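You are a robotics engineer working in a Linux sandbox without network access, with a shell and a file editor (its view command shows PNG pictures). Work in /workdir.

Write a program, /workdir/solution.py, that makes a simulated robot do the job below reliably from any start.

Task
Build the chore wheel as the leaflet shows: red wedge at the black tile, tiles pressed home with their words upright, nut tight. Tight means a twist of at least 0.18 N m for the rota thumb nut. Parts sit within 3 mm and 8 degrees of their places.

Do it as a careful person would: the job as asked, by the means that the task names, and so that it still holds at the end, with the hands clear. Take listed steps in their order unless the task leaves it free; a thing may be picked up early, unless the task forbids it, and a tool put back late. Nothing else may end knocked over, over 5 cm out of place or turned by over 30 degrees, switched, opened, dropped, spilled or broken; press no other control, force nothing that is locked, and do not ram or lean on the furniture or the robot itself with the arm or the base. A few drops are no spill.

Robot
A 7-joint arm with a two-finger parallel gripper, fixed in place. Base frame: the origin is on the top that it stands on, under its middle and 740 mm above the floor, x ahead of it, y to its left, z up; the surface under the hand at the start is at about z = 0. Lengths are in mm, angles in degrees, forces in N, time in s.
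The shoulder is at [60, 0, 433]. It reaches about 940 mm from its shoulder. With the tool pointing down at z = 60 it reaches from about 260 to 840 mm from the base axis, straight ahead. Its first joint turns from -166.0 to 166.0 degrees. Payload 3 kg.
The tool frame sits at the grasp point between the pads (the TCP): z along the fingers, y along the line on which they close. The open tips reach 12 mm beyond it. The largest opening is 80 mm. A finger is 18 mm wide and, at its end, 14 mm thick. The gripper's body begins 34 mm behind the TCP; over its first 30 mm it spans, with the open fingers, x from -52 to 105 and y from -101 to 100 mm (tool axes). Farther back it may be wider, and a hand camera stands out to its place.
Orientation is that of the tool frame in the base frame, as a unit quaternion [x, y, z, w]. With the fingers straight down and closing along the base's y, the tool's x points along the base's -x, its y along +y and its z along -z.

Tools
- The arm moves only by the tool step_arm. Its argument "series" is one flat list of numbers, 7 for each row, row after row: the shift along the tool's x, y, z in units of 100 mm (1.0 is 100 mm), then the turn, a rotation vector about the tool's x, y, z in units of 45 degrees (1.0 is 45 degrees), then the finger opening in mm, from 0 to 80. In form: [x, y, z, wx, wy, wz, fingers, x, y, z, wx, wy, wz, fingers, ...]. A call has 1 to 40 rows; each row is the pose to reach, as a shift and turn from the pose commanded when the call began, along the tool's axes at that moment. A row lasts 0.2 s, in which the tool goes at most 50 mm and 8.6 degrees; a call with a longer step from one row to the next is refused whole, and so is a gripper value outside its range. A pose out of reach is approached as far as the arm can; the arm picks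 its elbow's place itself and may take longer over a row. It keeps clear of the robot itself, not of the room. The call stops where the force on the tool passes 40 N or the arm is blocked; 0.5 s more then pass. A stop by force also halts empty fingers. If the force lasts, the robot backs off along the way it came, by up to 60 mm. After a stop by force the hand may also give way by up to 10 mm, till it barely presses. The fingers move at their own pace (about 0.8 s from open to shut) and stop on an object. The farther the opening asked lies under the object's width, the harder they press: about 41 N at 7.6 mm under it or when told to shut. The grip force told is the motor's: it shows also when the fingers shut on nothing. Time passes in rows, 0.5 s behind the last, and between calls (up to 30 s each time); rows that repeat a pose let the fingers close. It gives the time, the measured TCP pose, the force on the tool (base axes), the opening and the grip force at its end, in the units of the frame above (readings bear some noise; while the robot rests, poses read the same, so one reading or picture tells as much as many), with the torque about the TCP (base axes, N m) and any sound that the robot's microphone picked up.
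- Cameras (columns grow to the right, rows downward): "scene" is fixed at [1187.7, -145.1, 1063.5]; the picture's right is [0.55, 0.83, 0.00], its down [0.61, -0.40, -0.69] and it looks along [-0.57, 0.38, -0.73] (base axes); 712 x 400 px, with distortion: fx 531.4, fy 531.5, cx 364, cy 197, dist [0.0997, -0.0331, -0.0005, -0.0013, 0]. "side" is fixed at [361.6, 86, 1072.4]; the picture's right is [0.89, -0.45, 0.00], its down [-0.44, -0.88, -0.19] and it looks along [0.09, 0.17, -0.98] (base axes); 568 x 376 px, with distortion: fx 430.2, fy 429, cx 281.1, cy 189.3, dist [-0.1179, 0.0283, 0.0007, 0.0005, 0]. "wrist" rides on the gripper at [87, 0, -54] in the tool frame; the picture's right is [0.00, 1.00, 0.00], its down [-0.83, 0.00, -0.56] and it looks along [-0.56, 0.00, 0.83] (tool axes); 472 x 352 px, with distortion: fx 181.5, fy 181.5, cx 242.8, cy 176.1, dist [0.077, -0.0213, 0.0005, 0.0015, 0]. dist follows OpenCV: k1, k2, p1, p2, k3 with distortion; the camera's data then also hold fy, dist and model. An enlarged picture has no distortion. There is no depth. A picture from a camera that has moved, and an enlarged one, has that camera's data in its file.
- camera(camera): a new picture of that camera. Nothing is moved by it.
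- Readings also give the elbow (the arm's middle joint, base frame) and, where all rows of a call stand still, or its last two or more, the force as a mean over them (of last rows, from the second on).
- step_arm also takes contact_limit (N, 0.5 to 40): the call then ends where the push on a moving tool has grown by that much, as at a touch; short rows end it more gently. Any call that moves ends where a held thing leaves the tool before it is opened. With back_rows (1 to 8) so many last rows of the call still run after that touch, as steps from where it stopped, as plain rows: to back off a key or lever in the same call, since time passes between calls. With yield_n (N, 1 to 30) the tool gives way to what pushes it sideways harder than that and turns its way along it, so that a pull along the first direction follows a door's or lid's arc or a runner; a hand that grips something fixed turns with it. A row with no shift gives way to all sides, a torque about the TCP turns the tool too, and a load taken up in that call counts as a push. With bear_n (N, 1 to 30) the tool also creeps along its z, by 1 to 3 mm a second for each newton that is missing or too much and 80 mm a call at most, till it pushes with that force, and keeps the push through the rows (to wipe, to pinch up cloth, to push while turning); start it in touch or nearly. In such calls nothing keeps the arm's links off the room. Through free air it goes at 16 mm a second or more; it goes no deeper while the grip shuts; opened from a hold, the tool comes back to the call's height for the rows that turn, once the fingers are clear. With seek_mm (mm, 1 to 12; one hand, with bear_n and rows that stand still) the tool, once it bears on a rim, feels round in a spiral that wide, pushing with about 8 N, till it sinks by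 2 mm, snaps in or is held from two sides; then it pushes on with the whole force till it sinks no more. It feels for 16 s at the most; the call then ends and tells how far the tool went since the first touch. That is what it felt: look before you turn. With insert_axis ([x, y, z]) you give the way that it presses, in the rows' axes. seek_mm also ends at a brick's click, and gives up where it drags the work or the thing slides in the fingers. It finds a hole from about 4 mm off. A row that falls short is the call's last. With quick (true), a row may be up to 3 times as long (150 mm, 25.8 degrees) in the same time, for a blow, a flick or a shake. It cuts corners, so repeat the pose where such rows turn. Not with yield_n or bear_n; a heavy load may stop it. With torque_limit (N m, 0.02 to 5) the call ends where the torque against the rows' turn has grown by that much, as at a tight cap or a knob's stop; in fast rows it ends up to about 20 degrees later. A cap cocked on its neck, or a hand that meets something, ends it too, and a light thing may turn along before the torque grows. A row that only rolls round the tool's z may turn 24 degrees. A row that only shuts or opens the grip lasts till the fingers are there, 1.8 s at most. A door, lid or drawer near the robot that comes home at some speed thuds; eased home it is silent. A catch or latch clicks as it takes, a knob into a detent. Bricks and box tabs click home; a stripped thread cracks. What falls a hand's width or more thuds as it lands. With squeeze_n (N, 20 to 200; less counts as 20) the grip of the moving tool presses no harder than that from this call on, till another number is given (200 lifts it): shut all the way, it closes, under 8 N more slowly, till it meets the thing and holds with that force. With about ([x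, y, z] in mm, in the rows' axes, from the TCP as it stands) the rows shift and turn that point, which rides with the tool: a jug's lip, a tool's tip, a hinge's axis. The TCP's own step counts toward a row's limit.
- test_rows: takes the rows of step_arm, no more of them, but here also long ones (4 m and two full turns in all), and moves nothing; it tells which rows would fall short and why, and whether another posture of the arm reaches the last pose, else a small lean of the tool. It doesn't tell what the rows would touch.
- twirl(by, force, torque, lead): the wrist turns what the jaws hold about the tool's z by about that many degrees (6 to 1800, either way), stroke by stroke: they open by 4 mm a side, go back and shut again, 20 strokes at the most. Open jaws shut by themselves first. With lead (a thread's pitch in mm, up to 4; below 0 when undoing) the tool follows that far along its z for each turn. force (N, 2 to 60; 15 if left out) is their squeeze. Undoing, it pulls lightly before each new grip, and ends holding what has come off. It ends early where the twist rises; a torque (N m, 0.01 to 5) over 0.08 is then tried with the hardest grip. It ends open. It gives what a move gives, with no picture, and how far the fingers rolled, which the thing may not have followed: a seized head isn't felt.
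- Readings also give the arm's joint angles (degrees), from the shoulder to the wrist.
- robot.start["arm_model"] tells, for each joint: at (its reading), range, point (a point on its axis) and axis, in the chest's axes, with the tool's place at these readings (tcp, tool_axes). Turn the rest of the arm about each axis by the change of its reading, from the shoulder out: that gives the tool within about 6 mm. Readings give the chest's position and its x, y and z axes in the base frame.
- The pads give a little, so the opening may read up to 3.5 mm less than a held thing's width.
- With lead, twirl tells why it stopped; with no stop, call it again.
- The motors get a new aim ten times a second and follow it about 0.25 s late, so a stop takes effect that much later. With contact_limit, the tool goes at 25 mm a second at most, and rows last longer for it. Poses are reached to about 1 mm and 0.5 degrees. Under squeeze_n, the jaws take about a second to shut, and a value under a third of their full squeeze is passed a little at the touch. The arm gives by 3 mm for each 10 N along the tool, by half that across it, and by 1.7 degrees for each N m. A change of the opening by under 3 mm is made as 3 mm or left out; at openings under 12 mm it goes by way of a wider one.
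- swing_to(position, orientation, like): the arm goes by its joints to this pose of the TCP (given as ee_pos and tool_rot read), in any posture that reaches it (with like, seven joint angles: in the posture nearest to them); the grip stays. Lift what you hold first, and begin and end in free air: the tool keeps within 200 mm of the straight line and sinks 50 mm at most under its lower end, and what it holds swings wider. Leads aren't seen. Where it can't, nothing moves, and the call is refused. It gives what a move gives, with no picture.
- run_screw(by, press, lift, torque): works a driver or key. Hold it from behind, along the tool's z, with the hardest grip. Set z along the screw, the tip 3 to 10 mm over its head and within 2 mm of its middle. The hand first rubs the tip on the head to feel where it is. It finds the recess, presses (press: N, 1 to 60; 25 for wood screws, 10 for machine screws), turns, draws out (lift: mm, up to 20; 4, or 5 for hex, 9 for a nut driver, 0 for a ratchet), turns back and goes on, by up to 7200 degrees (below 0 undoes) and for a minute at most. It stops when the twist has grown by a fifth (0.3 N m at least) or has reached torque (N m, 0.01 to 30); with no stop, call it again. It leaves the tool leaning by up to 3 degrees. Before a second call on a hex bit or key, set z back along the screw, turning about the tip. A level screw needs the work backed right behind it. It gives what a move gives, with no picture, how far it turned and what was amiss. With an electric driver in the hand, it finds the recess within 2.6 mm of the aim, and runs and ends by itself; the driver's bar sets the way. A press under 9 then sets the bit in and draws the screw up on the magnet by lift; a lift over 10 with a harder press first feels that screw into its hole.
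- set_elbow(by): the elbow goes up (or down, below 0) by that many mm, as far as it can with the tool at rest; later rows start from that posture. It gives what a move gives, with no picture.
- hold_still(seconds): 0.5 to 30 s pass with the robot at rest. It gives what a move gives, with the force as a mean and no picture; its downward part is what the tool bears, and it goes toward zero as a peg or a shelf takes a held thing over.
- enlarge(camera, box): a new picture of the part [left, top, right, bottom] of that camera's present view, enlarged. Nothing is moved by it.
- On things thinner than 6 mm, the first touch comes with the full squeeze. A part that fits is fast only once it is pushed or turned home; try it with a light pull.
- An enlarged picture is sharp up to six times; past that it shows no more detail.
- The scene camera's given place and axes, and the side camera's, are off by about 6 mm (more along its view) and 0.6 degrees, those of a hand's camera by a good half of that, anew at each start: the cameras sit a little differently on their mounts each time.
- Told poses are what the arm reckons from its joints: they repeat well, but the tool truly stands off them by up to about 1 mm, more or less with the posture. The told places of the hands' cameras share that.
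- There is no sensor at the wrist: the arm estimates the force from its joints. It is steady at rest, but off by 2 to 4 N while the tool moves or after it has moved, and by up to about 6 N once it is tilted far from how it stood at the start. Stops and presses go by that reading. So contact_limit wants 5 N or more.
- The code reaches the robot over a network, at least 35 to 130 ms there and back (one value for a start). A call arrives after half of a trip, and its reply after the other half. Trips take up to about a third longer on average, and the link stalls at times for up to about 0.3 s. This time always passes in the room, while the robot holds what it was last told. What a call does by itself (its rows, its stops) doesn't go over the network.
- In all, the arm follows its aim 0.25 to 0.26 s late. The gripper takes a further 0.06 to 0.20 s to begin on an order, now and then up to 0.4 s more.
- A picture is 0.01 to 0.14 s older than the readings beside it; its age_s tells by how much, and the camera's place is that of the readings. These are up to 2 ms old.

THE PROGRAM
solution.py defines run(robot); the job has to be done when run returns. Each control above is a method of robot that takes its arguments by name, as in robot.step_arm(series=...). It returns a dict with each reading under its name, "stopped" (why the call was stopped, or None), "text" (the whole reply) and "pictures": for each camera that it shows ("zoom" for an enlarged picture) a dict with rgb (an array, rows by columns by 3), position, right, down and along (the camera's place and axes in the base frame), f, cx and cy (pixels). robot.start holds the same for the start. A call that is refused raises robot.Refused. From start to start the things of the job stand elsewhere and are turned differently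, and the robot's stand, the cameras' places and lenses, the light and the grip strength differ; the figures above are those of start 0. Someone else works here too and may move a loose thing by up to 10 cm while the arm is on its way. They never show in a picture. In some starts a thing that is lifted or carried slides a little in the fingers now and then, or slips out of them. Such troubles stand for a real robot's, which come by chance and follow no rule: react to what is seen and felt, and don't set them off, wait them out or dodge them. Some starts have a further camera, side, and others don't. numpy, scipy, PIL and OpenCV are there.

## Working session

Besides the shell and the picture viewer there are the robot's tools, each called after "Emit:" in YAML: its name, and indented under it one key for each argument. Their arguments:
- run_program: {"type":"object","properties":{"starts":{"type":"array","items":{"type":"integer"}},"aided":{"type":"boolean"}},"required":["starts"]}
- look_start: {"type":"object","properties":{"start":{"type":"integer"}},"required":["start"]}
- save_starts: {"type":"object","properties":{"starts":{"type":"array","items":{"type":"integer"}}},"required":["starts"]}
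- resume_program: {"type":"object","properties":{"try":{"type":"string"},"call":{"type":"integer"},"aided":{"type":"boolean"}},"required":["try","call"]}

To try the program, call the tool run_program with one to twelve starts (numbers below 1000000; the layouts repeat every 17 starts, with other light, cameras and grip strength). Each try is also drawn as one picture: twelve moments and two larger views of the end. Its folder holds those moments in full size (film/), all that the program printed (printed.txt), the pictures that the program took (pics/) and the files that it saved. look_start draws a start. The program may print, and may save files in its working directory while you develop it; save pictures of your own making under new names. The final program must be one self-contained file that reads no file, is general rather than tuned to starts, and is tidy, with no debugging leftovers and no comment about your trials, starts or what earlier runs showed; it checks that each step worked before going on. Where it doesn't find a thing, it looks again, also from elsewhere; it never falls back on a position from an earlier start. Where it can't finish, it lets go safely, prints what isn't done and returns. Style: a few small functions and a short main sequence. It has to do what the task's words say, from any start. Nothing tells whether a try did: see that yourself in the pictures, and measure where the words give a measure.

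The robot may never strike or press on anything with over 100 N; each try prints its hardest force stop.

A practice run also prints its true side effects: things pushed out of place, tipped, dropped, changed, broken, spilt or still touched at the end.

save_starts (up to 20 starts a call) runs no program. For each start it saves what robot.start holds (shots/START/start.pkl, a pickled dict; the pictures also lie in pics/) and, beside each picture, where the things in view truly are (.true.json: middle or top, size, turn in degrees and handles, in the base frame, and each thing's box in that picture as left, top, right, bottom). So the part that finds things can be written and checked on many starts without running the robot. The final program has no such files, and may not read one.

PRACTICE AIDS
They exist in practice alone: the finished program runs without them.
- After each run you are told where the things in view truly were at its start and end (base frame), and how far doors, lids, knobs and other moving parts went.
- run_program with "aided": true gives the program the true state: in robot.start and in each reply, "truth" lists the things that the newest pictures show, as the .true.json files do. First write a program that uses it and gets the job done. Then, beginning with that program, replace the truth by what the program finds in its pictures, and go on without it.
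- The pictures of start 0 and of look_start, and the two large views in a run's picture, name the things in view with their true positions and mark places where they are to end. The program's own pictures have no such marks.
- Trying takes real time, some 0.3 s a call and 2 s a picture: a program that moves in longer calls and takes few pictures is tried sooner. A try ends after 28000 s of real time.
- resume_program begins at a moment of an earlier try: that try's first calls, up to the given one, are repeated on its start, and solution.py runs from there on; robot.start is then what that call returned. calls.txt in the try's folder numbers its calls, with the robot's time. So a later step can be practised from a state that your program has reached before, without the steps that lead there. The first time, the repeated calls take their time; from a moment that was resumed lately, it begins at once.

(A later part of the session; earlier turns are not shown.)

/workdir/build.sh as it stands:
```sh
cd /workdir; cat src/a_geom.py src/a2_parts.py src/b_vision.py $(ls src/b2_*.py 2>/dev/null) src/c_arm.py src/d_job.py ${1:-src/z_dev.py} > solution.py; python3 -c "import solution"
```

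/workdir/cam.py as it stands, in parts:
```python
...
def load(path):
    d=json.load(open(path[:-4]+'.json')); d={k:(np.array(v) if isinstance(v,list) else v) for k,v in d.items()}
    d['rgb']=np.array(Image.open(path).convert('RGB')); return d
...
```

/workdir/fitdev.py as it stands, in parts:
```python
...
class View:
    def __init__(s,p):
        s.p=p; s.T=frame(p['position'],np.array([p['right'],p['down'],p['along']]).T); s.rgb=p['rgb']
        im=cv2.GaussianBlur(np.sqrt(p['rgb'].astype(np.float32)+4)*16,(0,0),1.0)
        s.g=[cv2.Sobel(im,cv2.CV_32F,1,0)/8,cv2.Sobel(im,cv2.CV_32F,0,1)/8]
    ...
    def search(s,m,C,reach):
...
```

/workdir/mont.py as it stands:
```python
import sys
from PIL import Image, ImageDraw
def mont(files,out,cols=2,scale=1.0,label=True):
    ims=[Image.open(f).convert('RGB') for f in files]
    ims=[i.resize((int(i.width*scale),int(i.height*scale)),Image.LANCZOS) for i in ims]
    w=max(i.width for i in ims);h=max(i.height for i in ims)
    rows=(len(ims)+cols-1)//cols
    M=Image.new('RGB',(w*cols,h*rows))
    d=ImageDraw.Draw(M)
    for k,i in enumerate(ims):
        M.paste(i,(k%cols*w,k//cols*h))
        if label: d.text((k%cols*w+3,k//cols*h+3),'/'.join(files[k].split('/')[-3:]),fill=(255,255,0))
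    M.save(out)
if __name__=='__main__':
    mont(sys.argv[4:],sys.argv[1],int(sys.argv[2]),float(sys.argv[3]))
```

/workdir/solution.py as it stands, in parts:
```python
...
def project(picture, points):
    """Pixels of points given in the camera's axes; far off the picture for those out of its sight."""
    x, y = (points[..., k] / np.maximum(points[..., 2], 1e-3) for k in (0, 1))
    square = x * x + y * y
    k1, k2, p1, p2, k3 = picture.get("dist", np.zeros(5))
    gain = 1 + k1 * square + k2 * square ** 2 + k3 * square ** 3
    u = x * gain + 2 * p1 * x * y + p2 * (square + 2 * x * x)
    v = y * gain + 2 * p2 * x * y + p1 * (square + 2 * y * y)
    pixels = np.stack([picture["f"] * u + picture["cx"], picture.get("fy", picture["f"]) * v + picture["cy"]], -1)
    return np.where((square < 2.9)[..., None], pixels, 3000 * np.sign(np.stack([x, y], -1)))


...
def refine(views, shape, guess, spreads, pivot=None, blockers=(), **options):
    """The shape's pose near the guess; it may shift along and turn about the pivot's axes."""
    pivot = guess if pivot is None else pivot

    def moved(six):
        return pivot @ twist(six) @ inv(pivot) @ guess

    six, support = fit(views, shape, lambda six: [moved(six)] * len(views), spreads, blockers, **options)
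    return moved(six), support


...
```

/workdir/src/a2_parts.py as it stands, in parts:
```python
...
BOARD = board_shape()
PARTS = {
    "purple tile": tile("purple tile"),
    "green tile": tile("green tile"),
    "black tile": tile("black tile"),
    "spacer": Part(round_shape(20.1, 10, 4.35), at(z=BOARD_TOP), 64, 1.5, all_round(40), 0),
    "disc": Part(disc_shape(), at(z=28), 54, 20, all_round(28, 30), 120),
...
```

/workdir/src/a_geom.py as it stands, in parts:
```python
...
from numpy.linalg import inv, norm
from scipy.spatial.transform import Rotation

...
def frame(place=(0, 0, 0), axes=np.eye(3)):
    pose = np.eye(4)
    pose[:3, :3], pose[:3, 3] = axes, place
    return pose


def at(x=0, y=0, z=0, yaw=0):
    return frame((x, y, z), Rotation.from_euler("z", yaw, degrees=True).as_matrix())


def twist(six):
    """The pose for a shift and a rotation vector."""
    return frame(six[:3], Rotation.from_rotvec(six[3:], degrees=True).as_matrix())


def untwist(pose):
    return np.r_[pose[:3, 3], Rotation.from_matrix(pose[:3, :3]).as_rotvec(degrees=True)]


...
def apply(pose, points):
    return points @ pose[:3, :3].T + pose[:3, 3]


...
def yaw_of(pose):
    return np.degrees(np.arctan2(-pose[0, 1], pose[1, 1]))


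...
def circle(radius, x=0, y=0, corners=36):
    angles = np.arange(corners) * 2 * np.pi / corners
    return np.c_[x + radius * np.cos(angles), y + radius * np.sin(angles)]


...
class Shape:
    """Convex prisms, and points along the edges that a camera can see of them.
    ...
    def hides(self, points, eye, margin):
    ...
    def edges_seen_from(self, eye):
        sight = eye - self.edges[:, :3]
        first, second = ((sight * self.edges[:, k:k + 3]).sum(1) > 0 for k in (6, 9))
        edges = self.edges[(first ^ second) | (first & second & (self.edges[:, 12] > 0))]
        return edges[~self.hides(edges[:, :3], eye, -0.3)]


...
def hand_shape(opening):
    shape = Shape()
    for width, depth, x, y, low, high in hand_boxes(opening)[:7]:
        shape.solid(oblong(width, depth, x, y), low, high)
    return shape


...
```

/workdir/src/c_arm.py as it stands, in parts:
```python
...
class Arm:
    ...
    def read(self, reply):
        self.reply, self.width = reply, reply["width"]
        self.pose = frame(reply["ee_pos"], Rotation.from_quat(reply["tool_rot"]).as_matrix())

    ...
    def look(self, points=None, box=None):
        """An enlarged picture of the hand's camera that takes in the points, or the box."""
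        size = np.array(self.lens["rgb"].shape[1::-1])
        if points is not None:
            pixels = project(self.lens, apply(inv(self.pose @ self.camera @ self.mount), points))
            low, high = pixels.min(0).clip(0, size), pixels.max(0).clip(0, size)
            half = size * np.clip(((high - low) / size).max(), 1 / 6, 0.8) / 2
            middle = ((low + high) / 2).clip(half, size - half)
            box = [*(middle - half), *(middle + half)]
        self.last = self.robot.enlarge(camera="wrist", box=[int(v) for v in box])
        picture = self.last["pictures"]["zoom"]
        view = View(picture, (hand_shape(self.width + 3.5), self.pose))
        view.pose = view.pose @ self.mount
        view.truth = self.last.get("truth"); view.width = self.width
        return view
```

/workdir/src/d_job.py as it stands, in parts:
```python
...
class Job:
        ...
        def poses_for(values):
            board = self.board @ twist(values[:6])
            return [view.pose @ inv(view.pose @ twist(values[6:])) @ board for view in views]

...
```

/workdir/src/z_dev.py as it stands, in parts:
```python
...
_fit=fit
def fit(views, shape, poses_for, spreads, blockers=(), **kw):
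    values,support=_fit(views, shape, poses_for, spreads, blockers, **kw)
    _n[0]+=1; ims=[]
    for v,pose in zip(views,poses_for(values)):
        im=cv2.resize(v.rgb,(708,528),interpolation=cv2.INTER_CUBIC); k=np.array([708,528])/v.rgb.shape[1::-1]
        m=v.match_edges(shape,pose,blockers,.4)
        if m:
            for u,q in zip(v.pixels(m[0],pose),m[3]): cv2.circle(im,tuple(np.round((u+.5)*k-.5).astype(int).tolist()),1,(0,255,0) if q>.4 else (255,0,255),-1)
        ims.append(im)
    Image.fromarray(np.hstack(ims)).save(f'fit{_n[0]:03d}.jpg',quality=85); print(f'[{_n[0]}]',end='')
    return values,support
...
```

View /workdir/runs/010_start2/film.png

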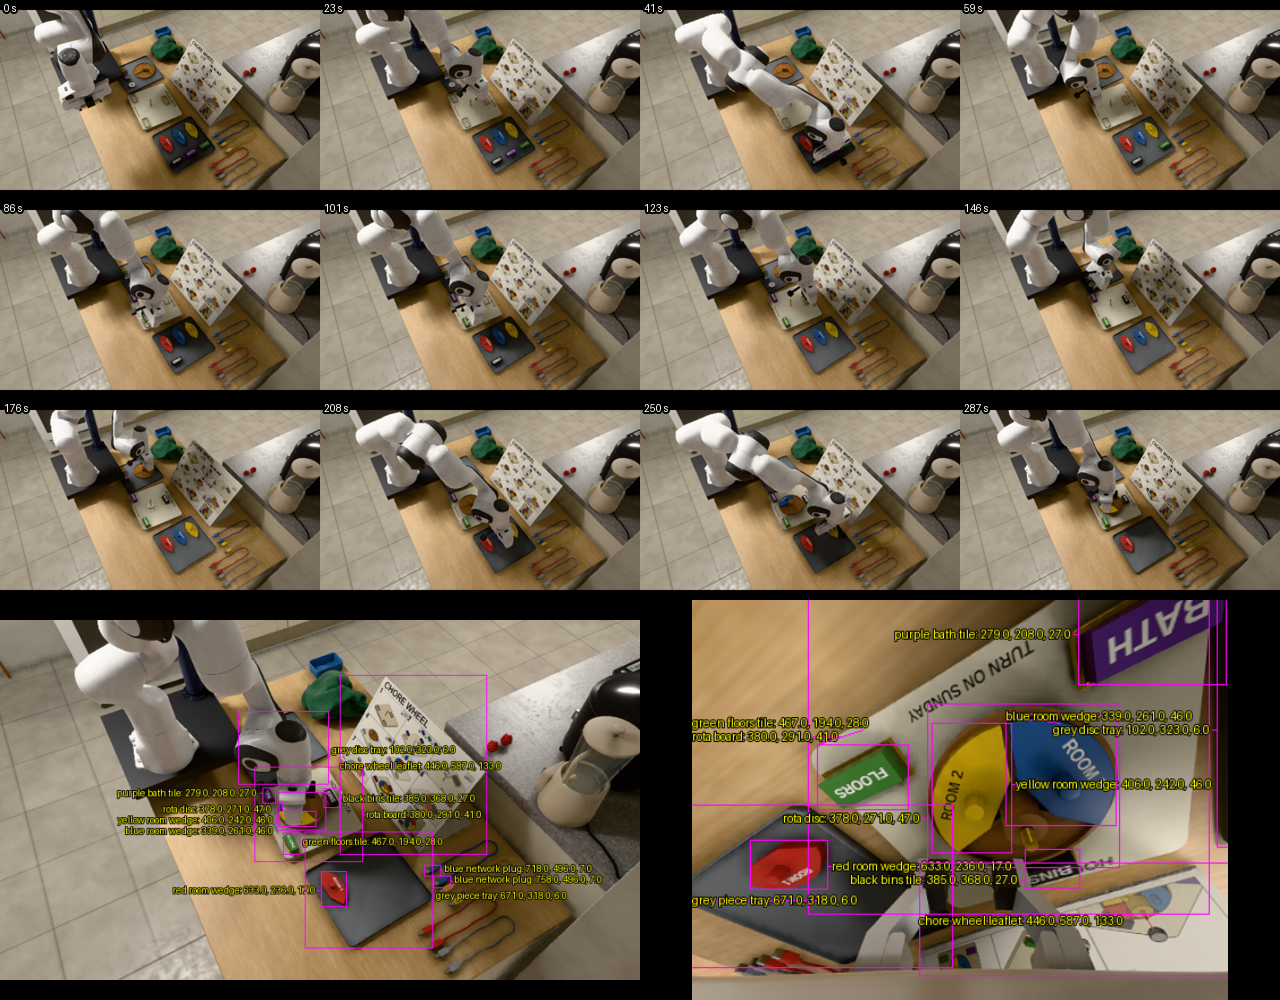

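```bash
cd /workdir/runs/010_start2 && python3 ../../mont.py /tmp/m.jpg 2 1 fit004.jpg fit007.jpg fit037.jpg fit038.jpg fit042.jpg fit044.jpg; python3 ../../mont.py /tmp/m2.jpg 1 1 fit041.jpg fit049.jpg
```

```text
(no output)
```

View /tmp/m.jpg

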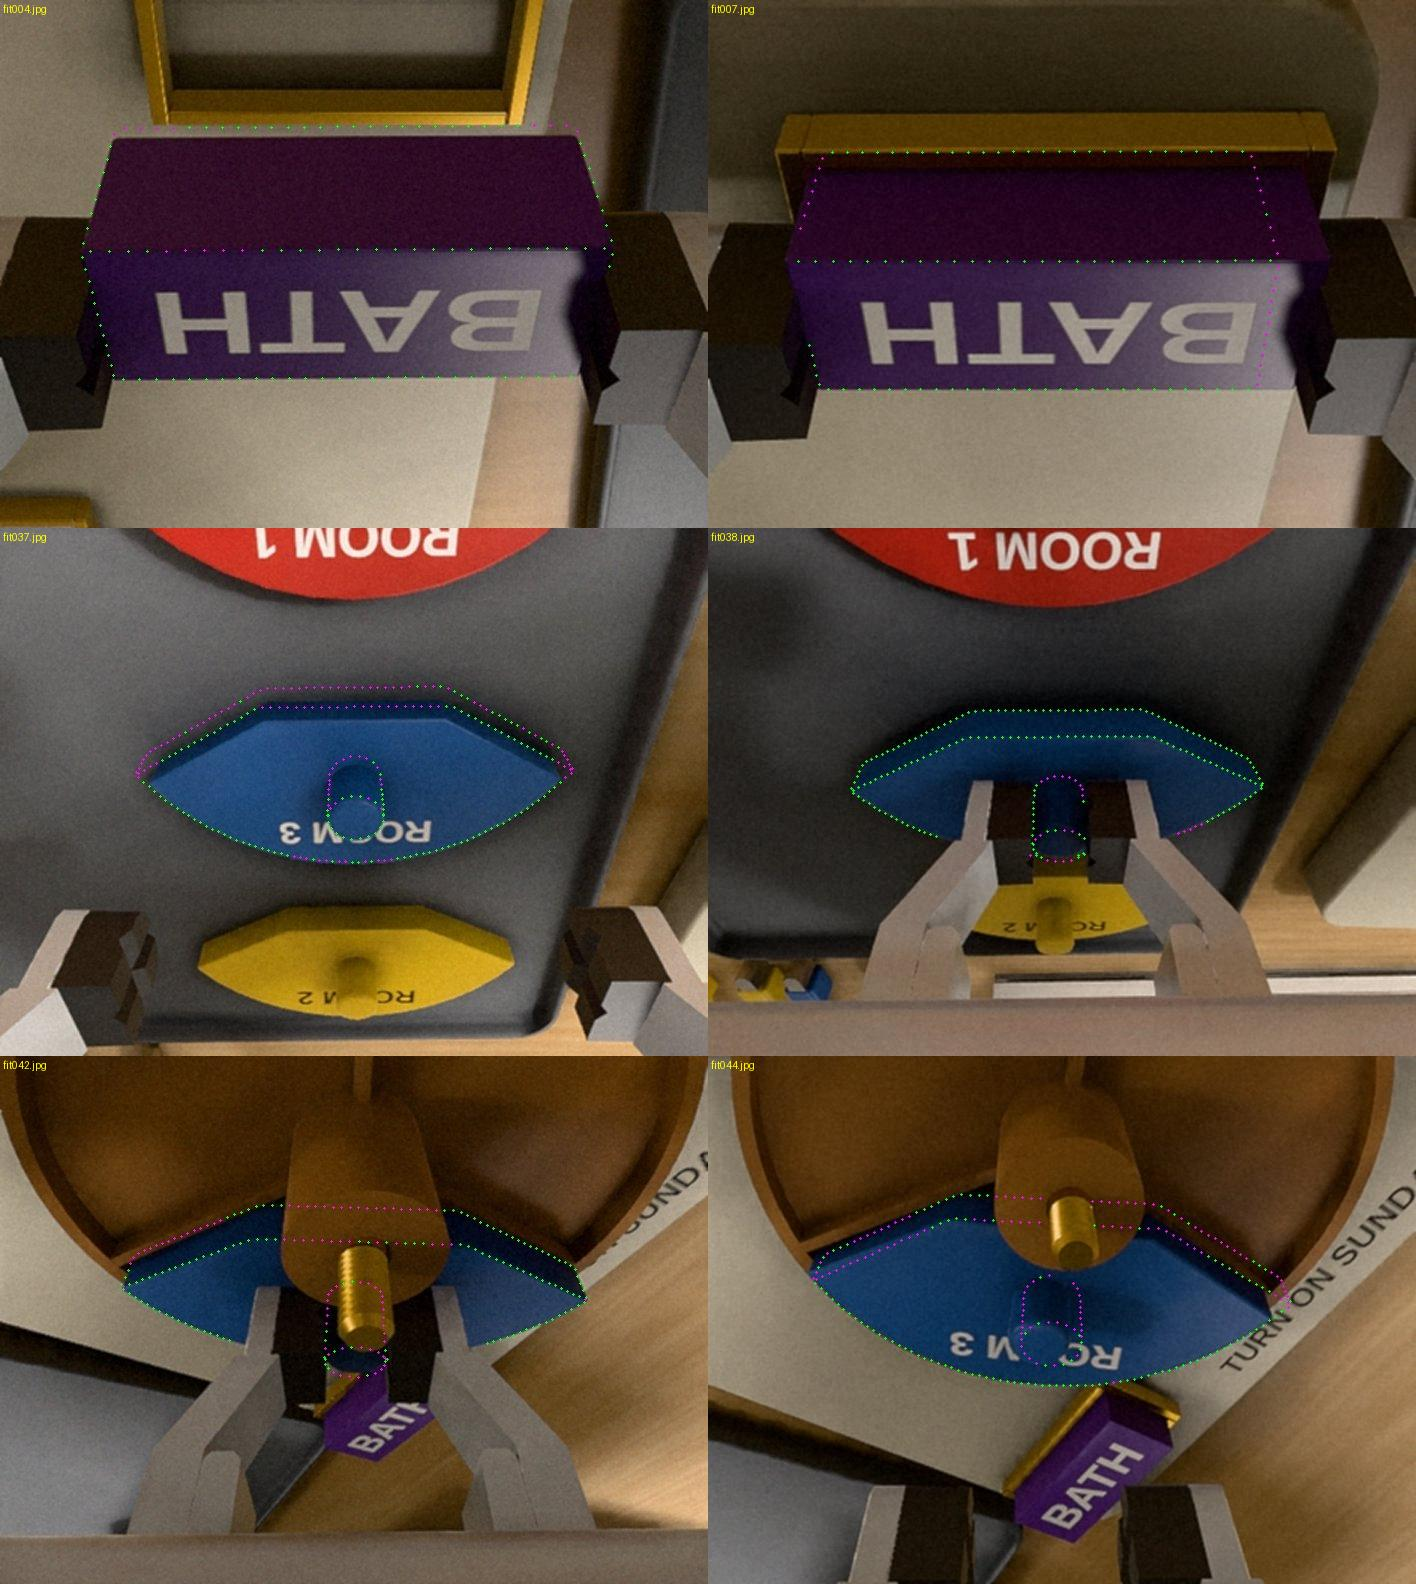

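View /tmp/m2.jpg

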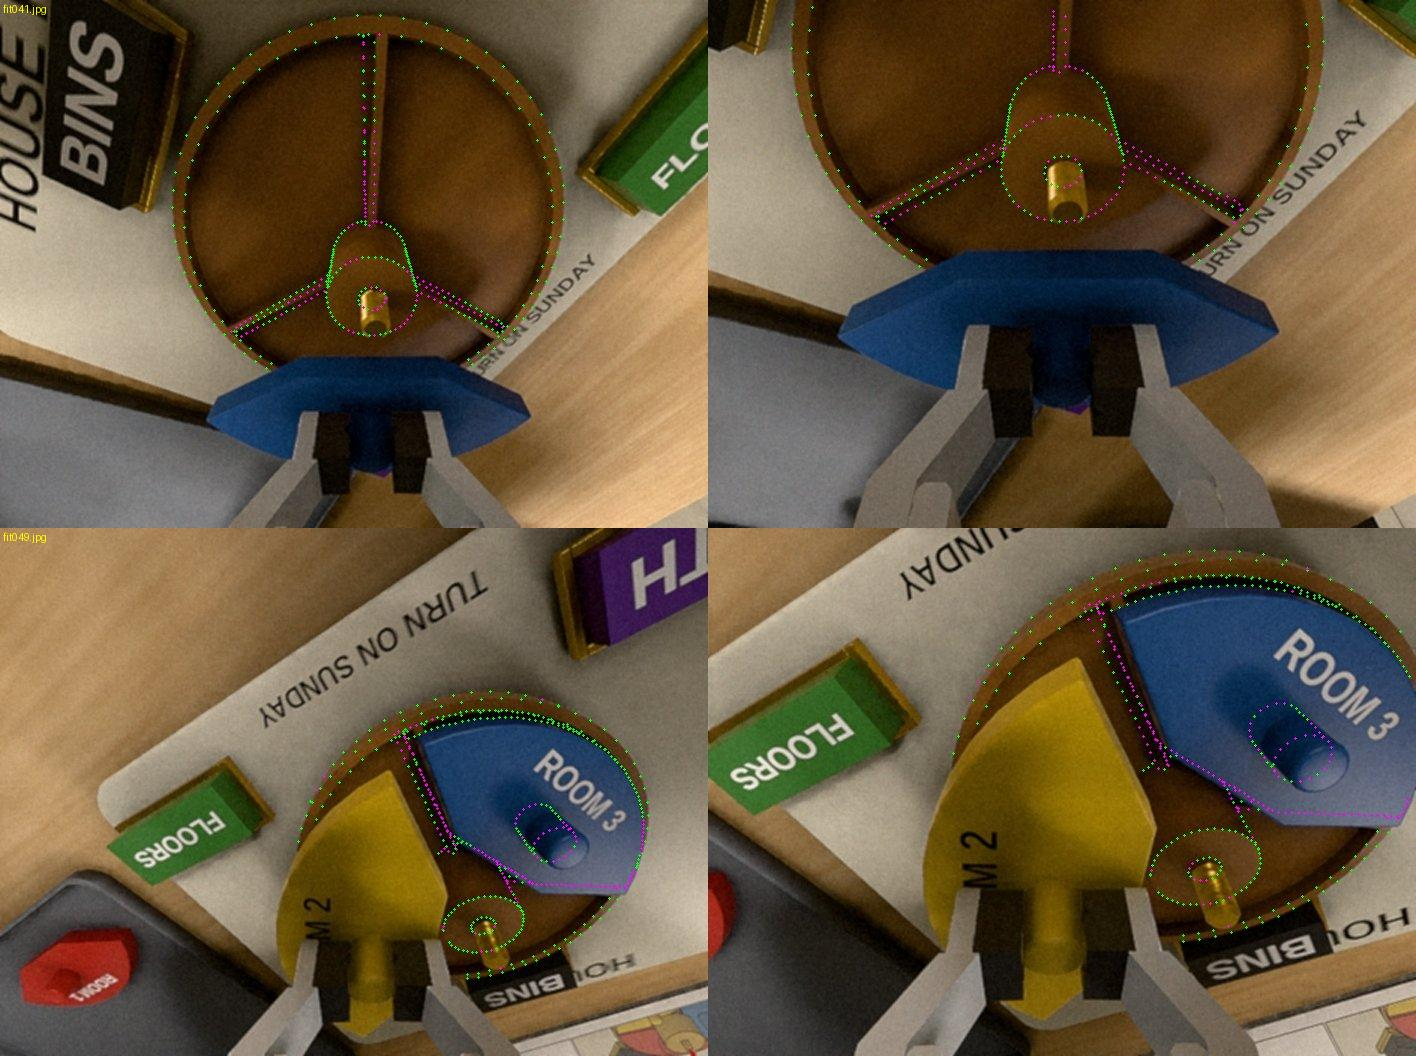

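```bash
cd /workdir && cp src/b_vision.py /tmp/b_vision_old.py && cat > src/b_vision.py <<'E'


# ---------------------------------------------------------------- pictures

def project(picture, points):
    """Pixels of points given in the camera's axes; far off the picture for those out of its sight."""
    x, y = (points[..., k] / np.maximum(points[..., 2], 1e-3) for k in (0, 1))
    square = x * x + y * y
    k1, k2, p1, p2, k3 = picture.get("dist", np.zeros(5))
    gain = 1 + k1 * square + k2 * square ** 2 + k3 * square ** 3
    u = x * gain + 2 * p1 * x * y + p2 * (square + 2 * x * x)
    v = y * gain + 2 * p2 * x * y + p1 * (square + 2 * y * y)
    pixels = np.stack([picture["f"] * u + picture["cx"], picture.get("fy", picture["f"]) * v + picture["cy"]], -1)
    return np.where((square < 2.9)[..., None], pixels, 3000 * np.sign(np.stack([x, y], -1)))


def sample(image, pixels):
    return cv2.remap(image, pixels.astype(np.float32), None, cv2.INTER_LINEAR, borderMode=cv2.BORDER_REPLICATE)


class View:
    """A picture with its camera, and the hand (a shape and its pose) where that is in the way."""

    def __init__(self, picture, hand=()):
        self.picture, self.rgb, self.hand = picture, picture["rgb"], list(hand)
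        self.pose = frame(picture["position"], np.array([picture[k] for k in ("right", "down", "along")]).T)
        smooth = cv2.GaussianBlur(16 * np.sqrt(self.rgb.astype(np.float32) + 4), (0, 0), 1)
        self.slopes = [cv2.Sobel(smooth, cv2.CV_32F, k, 1 - k) / 8 for k in (1, 0)]
        self.grain = np.median(norm(self.slopes[0], axis=2))

    def pixels(self, points, pose=np.eye(4)):
        return project(self.picture, apply(inv(self.pose) @ pose, points))

    def shows(self, pixels, border=4):
        return ((pixels > border) & (pixels < np.array(self.rgb.shape[1::-1]) - 1 - border)).all(-1)

    def outline(self, shape, pose, blockers):
        """The shape's edge points that are in sight, and the way across each edge in the picture."""
        eye = inv(pose) @ self.pose[:, 3]
        edges = shape.edges_seen_from(eye[:3])
        edges = edges[self.shows(self.pixels(edges[:, :3], pose))]
        for other, place in list(blockers) + self.hand:
            local = inv(place) @ pose
            edges = edges[~other.hides(apply(local, edges[:, :3]), (local @ eye)[:3], 0.3)]
        along = self.pixels(edges[:, :3] + 0.1 * edges[:, 3:6], pose) - self.pixels(edges[:, :3], pose)
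        return edges[:, :3], along[:, ::-1] * [1, -1] / (norm(along, axis=1)[:, None] + 1e-9)

    def edges_across(self, pixels, across, half):
        """On lines across the pixels: how clear an edge lies at each step (0 to 1), and just where."""
        steps = np.arange(-half - 1, half + 2)
        probes = pixels[:, None] + steps[:, None] * across[:, None]
        along = (across[:, ::-1] * [1, -1])[:, None]
        slope = sum(sample(self.slopes[k], probes + side * along) * across[:, k, None, None].astype(np.float32)
                    for k in (0, 1) for side in (-2.5, 0, 2.5)) / 3
        strength = norm(slope, axis=2)
        sharp = norm(slope - 0.8 * ndimage.median_filter(slope, (1, 11, 1)), axis=2)[:, 1:-1]
        before, middle, after = strength[:, :-2], strength[:, 1:-1], strength[:, 2:]
        merit = (middle >= before) * (middle > after) * sharp ** 2 / (sharp ** 2 + (2.5 * self.grain + 0.5) ** 2)
        return merit, steps[1:-1] + (0.5 * (before - after) / (before - 2 * middle + after - 1e-9)).clip(-0.5, 0.5)


def best_change(merit, slope, values, spreads, share):
    """The change of the values that moves most edge points onto edges: a swarm search."""
    chance, half = np.random.default_rng(0), merit.shape[1] // 2
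    rows = np.arange(len(merit)) * merit.shape[1]
    kept = np.zeros((1, len(values)))
    for stage, blur in enumerate(np.geomspace(max(half / 7, 1.5), 1, 5)):
        hill = -0.5 * (np.arange(-int(2 * blur), int(2 * blur) + 1)[None] / blur) ** 2
        eased = ndimage.grey_dilation(merit, structure=0.6 * hill).ravel()
        jitter = chance.normal(size=(1500, len(values))) * spreads * share * 0.45 ** stage
        tried = np.vstack([kept, kept[np.arange(1500) % len(kept)] + jitter])
        steps = (tried.astype(np.float32) @ slope.T.astype(np.float32) + (half + 0.5)).astype(int)
        score = 60 * eased[rows + steps.clip(0, 2 * half)].mean(1) - 0.5 * (((values + tried) / spreads) ** 2).sum(1)
        kept = tried[np.argsort(-score)[:50]]
    return kept[0]


def least_squares_change(merit, offsets, slope, values, spreads, weight):
    change = np.zeros(len(values))
    for _ in range(5):
        misses = offsets - (slope @ change)[:, None]
        trust = merit * np.exp(-0.5 * (misses / 1.5) ** 2)
        nearest = np.arange(len(merit)), trust.argmax(1)
        pull = slope.T * trust[nearest] * weight / len(merit)
        change = np.linalg.solve(pull @ slope + np.diag(spreads ** -2), pull @ offsets[nearest] - values / spreads ** 2)
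    return change, trust[nearest].mean()


def fit(views, shape, poses_for, spreads, blockers=(), shares=(1, 0.3, 0, 0)):
    """The values that lay the shape's edges on those of the pictures, and how well they lie (0 to 1).

    poses_for gives the shape's pose in each view; spreads say how far each value may stray from 0.
    """
    spreads = np.asarray(spreads, float)
    values, support = np.zeros(len(spreads)), 0
    for share in shares:
        nudged = [poses_for(values + nudge) for nudge in 1e-3 * np.eye(len(values))]
        lines, slopes = [], []
        for k, (view, pose) in enumerate(zip(views, poses_for(values))):
            points, across = view.outline(shape, pose, blockers)
            if len(points) > 10:
                pixels = view.pixels(points, pose)
                lines.append((view, pixels, across))
                slopes.append([((view.pixels(points, poses[k]) - pixels) * across).sum(1) * 1e3 for poses in nudged])
        if not lines:
            return values, 0
        slope = np.hstack(slopes).T
        half = int(min(2.5 * share * np.percentile(norm(slope * spreads, axis=1), 95) + 6, 80))
        merit, offsets = map(np.vstack, zip(*(view.edges_across(*line, half) for view, *line in lines)))
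        if share:
            values = values + best_change(merit, slope, values, spreads, share)
        else:
            change, support = least_squares_change(merit, offsets, slope, values, spreads, 60 * len(lines))
            values = values + change
    return values, support


def refine(views, shape, guess, spreads, pivot=None, blockers=(), **options):
    """The shape's pose near the guess; it may shift along and turn about the pivot's axes."""
    pivot = guess if pivot is None else pivot

    def moved(six):
        return pivot @ twist(six) @ inv(pivot) @ guess

    six, support = fit(views, shape, lambda six: [moved(six)] * len(views), spreads, blockers, **options)
    return moved(six), support
E
sed -i 's/^from scipy.spatial.transform import Rotation/from scipy import ndimage\nfrom scipy.spatial.transform import Rotation/' src/a_geom.py
sed -i 's/View(picture, (hand_shape(self.width + 3.5), self.pose))/View(picture, [(hand_shape(self.width + 2.5), self.pose)])/' src/c_arm.py
cat > lib.py <<'E'
import numpy as np, pickle, glob, time, cv2
from PIL import Image
np.set_printoptions(precision=2,suppress=True,linewidth=200)
for f in ['a_geom','a2_parts','b_vision']+[g[4:-3] for g in sorted(glob.glob('src/b2_*.py'))]+['c_arm']: exec(compile(open(f'/workdir/src/{f}.py').read(),f,'exec'))
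def mk(s):
    o=Shape(); o.solids,o.edges=s; return o
def loadfit(run,n):
    d=pickle.load(open(glob.glob(f'/workdir/runs/{run:03d}_*')[0]+f'/fit{n:03d}.pkl','rb'))
    vs=[]
    for pic,pose,w,tool,truth in d['views']:
        v=View(pic,[(hand_shape(w+2.5),tool)]); v.pose=pose; v.tool=tool; v.truth=truth; vs.append(v)
    d['views']=vs; d['shape']=mk(d['shape']); d['blockers']=[(mk(s),p) for s,p in d['blockers']]
    return d
def draw(v,shape,pose,blockers=(),size=(708,528),gain=1):
    im=cv2.resize(v.rgb,size,interpolation=cv2.INTER_CUBIC); k=np.array(size)/v.rgb.shape[1::-1]
    if gain!=1: im=(255*(im/255.)**(1/gain)).astype(np.uint8)
    pts,ac=v.outline(shape,pose,blockers)
    if len(pts):
        px=v.pixels(pts,pose); m,o=v.edges_across(px,ac,6); q=(m*np.exp(-.5*(o/1.5)**2)).max(1)
        for u,qq in zip(px,q): cv2.circle(im,tuple(np.round((u+.5)*k-.5).astype(int).tolist()),1,(0,255,0) if qq>.4 else (255,0,255),-1)
    return im
def sheet(ims,out='/tmp/m.jpg',cols=2):
    ims=list(ims)
    while len(ims)%cols: ims.append(0*ims[0])
    Image.fromarray(np.vstack([np.hstack(ims[i:i+cols]) for i in range(0,len(ims),cols)])).save(out,quality=88)
E
cat > t20.py <<'E'
from lib import *
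ims=[]
B=loadfit(10,5)['result'][0]
for name,seen,ns in [('purple tile',2,[3,4,6,7]),('green tile',9,[10,11,13,14]),('black tile',16,[17,18,20,21]),('spacer',23,[24,25,27,28]),('disc',30,[31,32,34,35]),('blue wedge',37,[38,39,42,43]),('yellow wedge',45,[46,47,50,51])]:
    part=PARTS[name]
    d=loadfit(10,seen); t=time.time()
    pose,s=refine(d['views'],part.shape,d['guess'],[5,5,.7,.1,.1,5 if part.period else .01])
    print(name,'seen',untwist(inv(d['guess'])@pose),round(s,2),round(time.time()-t,2))
    ims.append(draw(d['views'][0],part.shape,pose))
    d0=loadfit(10,ns[0]); g=inv(d0['views'][0].tool)@d0['guess']@inv(d['result'][0])@pose
    for n in ns:
        d=loadfit(10,n); v=d['views'][0]
        bl=[(BOARD,B)]+([(PARTS['disc'].shape,B@at(z=28))] if 'wedge' in name else [])
        p,s=refine([v],part.shape,v.tool@g,[2,1.5,1.5,1,3,3 if part.period else .01],v.tool,bl)
        print('   ',n,untwist(inv(v.tool)@p@inv(g)),round(s,2))
        if n==ns[1]: ims.append(draw(v,part.shape,p,bl,gain=1.5))
sheet(ims[:6]); sheet(ims[8:],'/tmp/m2.jpg')
E
python3 t20.py
```

```text
purple tile seen [ 0.38  1.54 -0.54  0.01  0.02  0.37] 0.79 0.04
    3 [-0.13  0.74 -0.11  0.06 -0.51  0.21] 0.66
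    4 [ 2.42  1.68 -1.17  0.04  1.01  0.24] 0.74
    6 [ 1.12  1.37 -0.13 -0.27  0.44 -0.37] 0.88
    7 [ 0.97  1.61 -0.43 -1.01  1.2  -0.86] 0.87
green tile seen [ 0.2   1.35 -0.63  0.11 -0.    0.36] 0.83 0.03
    10 [-1.86  0.32  1.74  0.36 -1.83  0.08] 0.68
    11 [-0.86  0.36  2.01  0.21 -1.89  0.29] 0.77
    13 [0.63 1.1  0.7  0.04 0.09 0.15] 0.91
    14 [ 0.66  1.32 -0.51 -0.08  4.   -0.05] 0.91
black tile seen [ 0.34  1.13 -1.14 -0.01  0.    0.36] 0.78 0.03
    17 [-3.51  3.25  2.91 -0.16 -1.82 -0.38] 0.72
    18 [1.59 1.77 0.04 0.26 0.31 0.07] 0.68
    20 [ 2.11  1.82 -0.29 -0.3   0.07 -0.9 ] 0.76
    21 [ 2.18  1.79 -0.77 -0.1   0.11 -1.47] 0.8
spacer seen [ 1.21 -0.72 -0.7   0.    0.   -0.  ] 0.96 0.03
    24 [ 0.38  0.95 -0.38 -0.21 -0.66 -0.  ] 0.88
    25 [ 0.1  -0.2   0.37 -0.22  0.2  -0.  ] 0.82
    27 [ 0.53 -0.3   0.21 -0.22  0.35 -0.  ] 0.88
    28 [ 0.28 -0.18  0.17  0.25  0.67  0.  ] 0.83
disc seen [-1.15  0.14 -0.64 -0.   -0.01 -0.2 ] 0.89 0.07
    31 [-0.28  1.33  0.01  0.05 -0.16  0.06] 0.81
    32 [-0.17  1.18  0.07  0.1  -0.07  0.04] 0.73
    34 [ 0.    1.02 -0.03  0.06 -0.03  0.01] 0.73
    35 [-0.2   0.97  0.25  0.03 -0.49 -0.2 ] 0.75
blue wedge seen [-0.99  4.12  0.15  0.02 -0.02  0.69] 0.87 0.04
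    38 [ 0.18  0.21  0.15  0.04 -0.57 -0.04] 0.8
    39 [-1.56 -0.89  0.39 -0.1  -0.09 -0.13] 0.72
    42 [-2.4  -0.44 -0.25 -0.97  5.08  2.19] 0.79
    43 [-3.17 -1.1  -1.56 -1.85  5.09  4.13] 0.76
yellow wedge seen [-1.08  3.57 -0.05 -0.01  0.01  0.78] 0.84 0.05
    46 [ 0.17  0.79  0.41 -0.54 -0.75  0.3 ] 0.72
    47 [ 0.98  1.    1.07 -0.46 -0.45  3.19] 0.73
    50 [ 1.63  0.97  0.68 -0.58 -2.76  2.38] 0.67
    51 [ 1.81  0.93  0.16 -0.04 -1.79  2.52] 0.67
```

View /tmp/m.jpg

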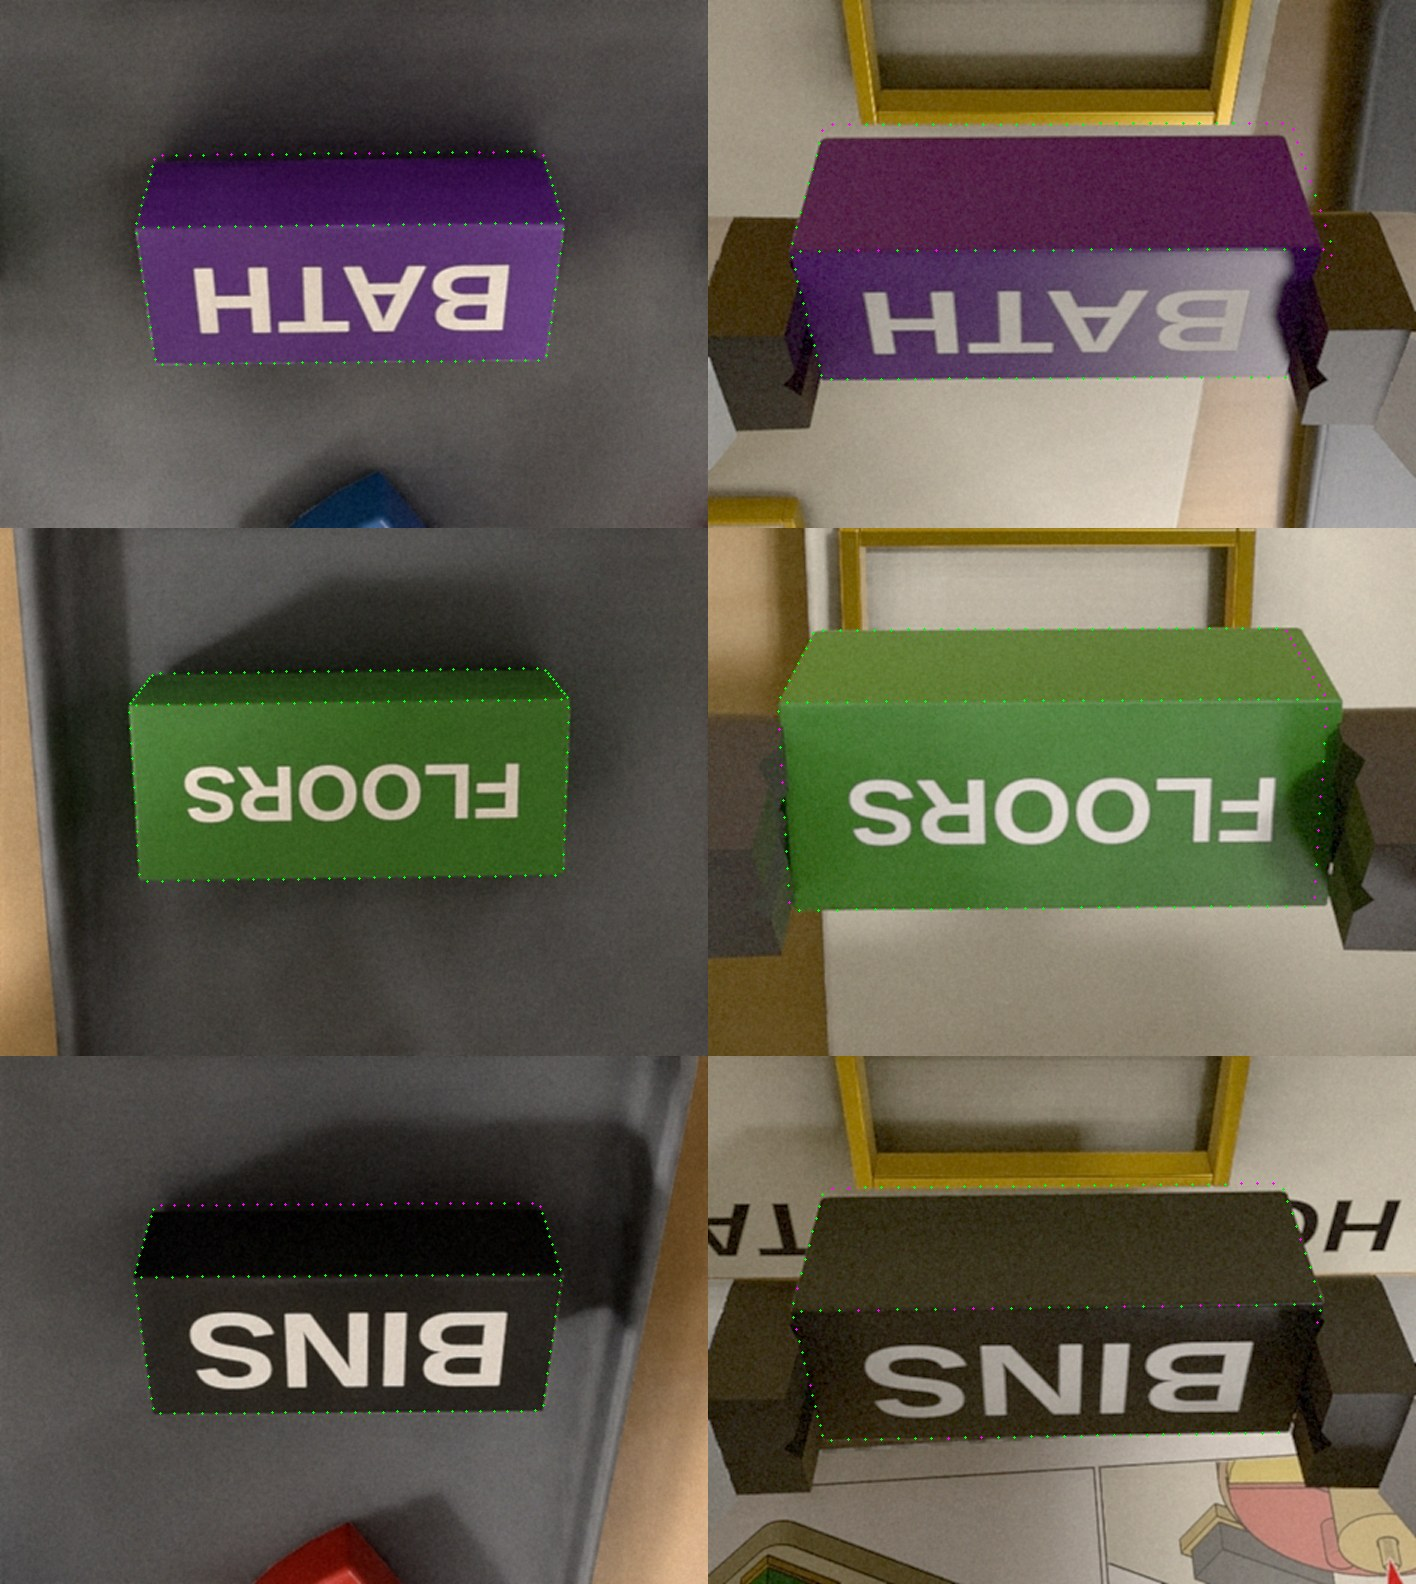

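View /tmp/m2.jpg

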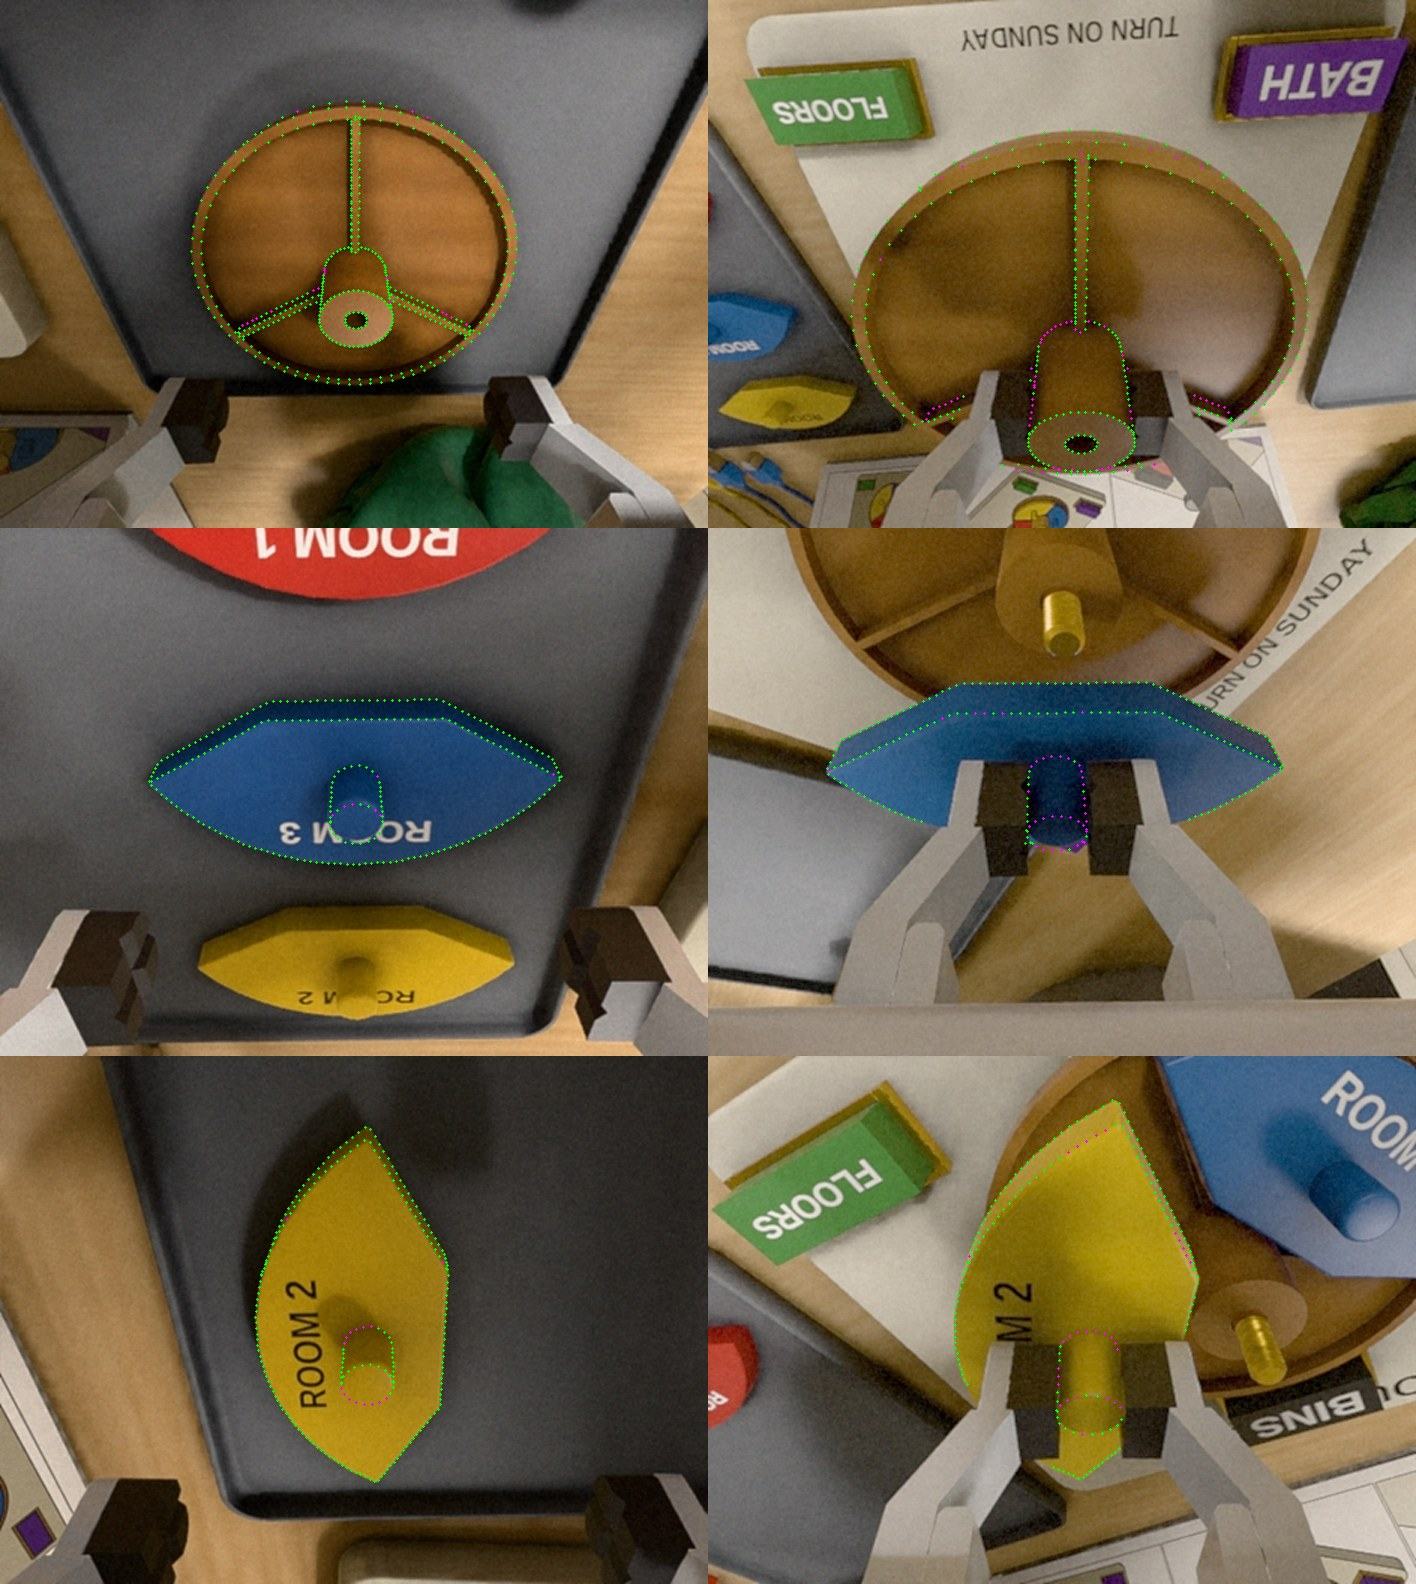

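```bash
cd /workdir && cat > t21.py <<'E'
from lib import *
for n in [2,3,4,6,7,9,10,11,13,16,17,18,20,23,24,25,27,30,31,32,37,38,39,45,46,47]:
    d=loadfit(10,n); v=d['views'][0]
    told=View(v.picture).pose
    M=inv(v.tool)@told
    if n==2: M0=M
    print(n,M[:3,3],untwist(inv(M0)@M), v.picture['age_s'], v.tool[:3,3], round(yaw_of(v.tool)))
E
python3 t21.py
python3 - <<'E'
import sys; sys.path.insert(0,'/workdir')
import os; os.chdir('/workdir')
from lib import *
ims=[]
for n,box in [(4,(60,75,140,135)),(4,(335,75,415,135)),(11,(35,55,115,115)),(11,(355,55,435,115)),(11,(40,215,120,275)),(11,(360,215,440,275))]:
    v=loadfit(10,n)['views'][0]; x0,y0,x1,y1=box
    ims.append(cv2.resize((255*(v.rgb[y0:y1,x0:x1]/255.)**.6).astype(np.uint8),(480,360),interpolation=cv2.INTER_CUBIC))
sheet(ims)
E
```

```text
2 [ 85.81  -0.03 -52.6 ] [ 0.  0.  0.  0. -0. -0.] 0.106 [741.1 316.1  74.2] -179
3 [ 85.82   0.16 -52.7 ] [ 0.19  0.05 -0.09  0.01  0.01 -0.06] 0.114 [739.9 316.   33.6] -179
4 [ 87.03   0.51 -52.78] [ 0.54 -0.9  -0.83  0.02  0.04 -0.05] 0.129 [283.5 207.6  73.9] 87
6 [ 87.03   0.84 -52.77] [ 0.87 -0.91 -0.83  0.08 -0.02 -0.07] 0.137 [283.9 209.   39.8] 86
7 [ 86.82   0.98 -52.75] [ 1.   -0.75 -0.69  0.13  0.08 -0.02] 0.117 [284.  208.9  37.3] 86
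9 [ 85.85   0.45 -52.99] [ 0.48  0.19 -0.35 -0.   -0.05 -0.06] 0.124 [722.  400.7  72.8] -179
10 [ 85.37   0.3  -52.98] [ 0.32  0.58 -0.06  0.11  0.08 -0.12] 0.129 [737.7 401.6  36.7] -179
11 [ 86.5    0.62 -52.66] [ 0.65 -0.54 -0.43  0.05  0.07 -0.01] 0.122 [471.8 194.6  81.1] 87
13 [ 86.32   0.52 -52.47] [ 0.55 -0.49 -0.18  0.04  0.1  -0.01] 0.106 [471.3 195.3  46.5] 86
16 [ 85.71   0.02 -52.74] [ 0.04  0.17 -0.06  0.08 -0.02  0.  ] 0.114 [741.7 229.7  72.9] -179
17 [ 85.81   0.3  -52.65] [ 0.33  0.03 -0.04  0.1   0.   -0.09] 0.132 [740.5 231.2  32.8] -179
18 [ 87.04   0.43 -52.54] [ 0.46 -1.05 -0.64  0.08  0.04 -0.16] 0.113 [387.  367.   73.9] 87
20 [ 87.01   0.75 -52.63] [ 0.77 -0.97 -0.7   0.06 -0.02 -0.14] 0.131 [388.6 369.6  40.1] 86
23 [ 86.28   0.69 -52.62] [ 0.72 -0.38 -0.28 -0.01 -0.02 -0.08] 0.126 [172.1 276.9  56.4] 93
24 [ 86.33   0.88 -52.98] [ 0.91 -0.21 -0.61 -0.   -0.02 -0.1 ] 0.109 [172.9 244.5  28.2] 93
25 [ 86.39  -0.46 -52.44] [-0.43 -0.56 -0.2   0.08  0.07 -0.09] 0.123 [380.8 270.8 112.3] -3
27 [ 86.86  -0.2  -52.44] [-0.18 -0.96 -0.45  0.02 -0.11 -0.07] 0.126 [382.6 272.   93.6] -3
30 [ 86.85   1.12 -52.6 ] [ 1.15 -0.86 -0.59  0.03 -0.11 -0.02] 0.108 [100.3 368.7  86.1] 93
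31 [ 86.67   1.04 -52.63] [ 1.06 -0.69 -0.51 -0.01 -0.01  0.05] 0.125 [ 99.1 367.7  45.3] 93
32 [ 86.8    0.76 -52.63] [ 0.79 -0.8  -0.58  0.05  0.02 -0.04] 0.11 [382.9 271.4 127.5] 83
37 [ 87.     0.92 -52.6 ] [ 0.95 -0.98 -0.67  0.07  0.02 -0.07] 0.134 [630.8 310.   77.4] 91
38 [ 86.67   0.8  -52.55] [ 0.83 -0.74 -0.44  0.04  0.05  0.01] 0.116 [630.  306.5  43.7] 92
39 [ 85.67  -0.12 -52.56] [-0.09  0.1   0.11  0.04  0.02 -0.12] 0.122 [350.3 257.4  97.5] -154
45 [ 85.89   0.1  -52.72] [ 0.13 -0.   -0.14  0.07  0.04 -0.07] 0.114 [629.8 389.9  77.2] -179
46 [ 85.91   0.58 -52.64] [ 0.61 -0.06 -0.09  0.08 -0.02 -0.08] 0.131 [628.  394.1  37.7] -178
47 [ 86.91   0.55 -52.76] [ 0.57 -0.81 -0.75  0.11  0.03 -0.11] 0.106 [415.  249.1  91.5] 57
```

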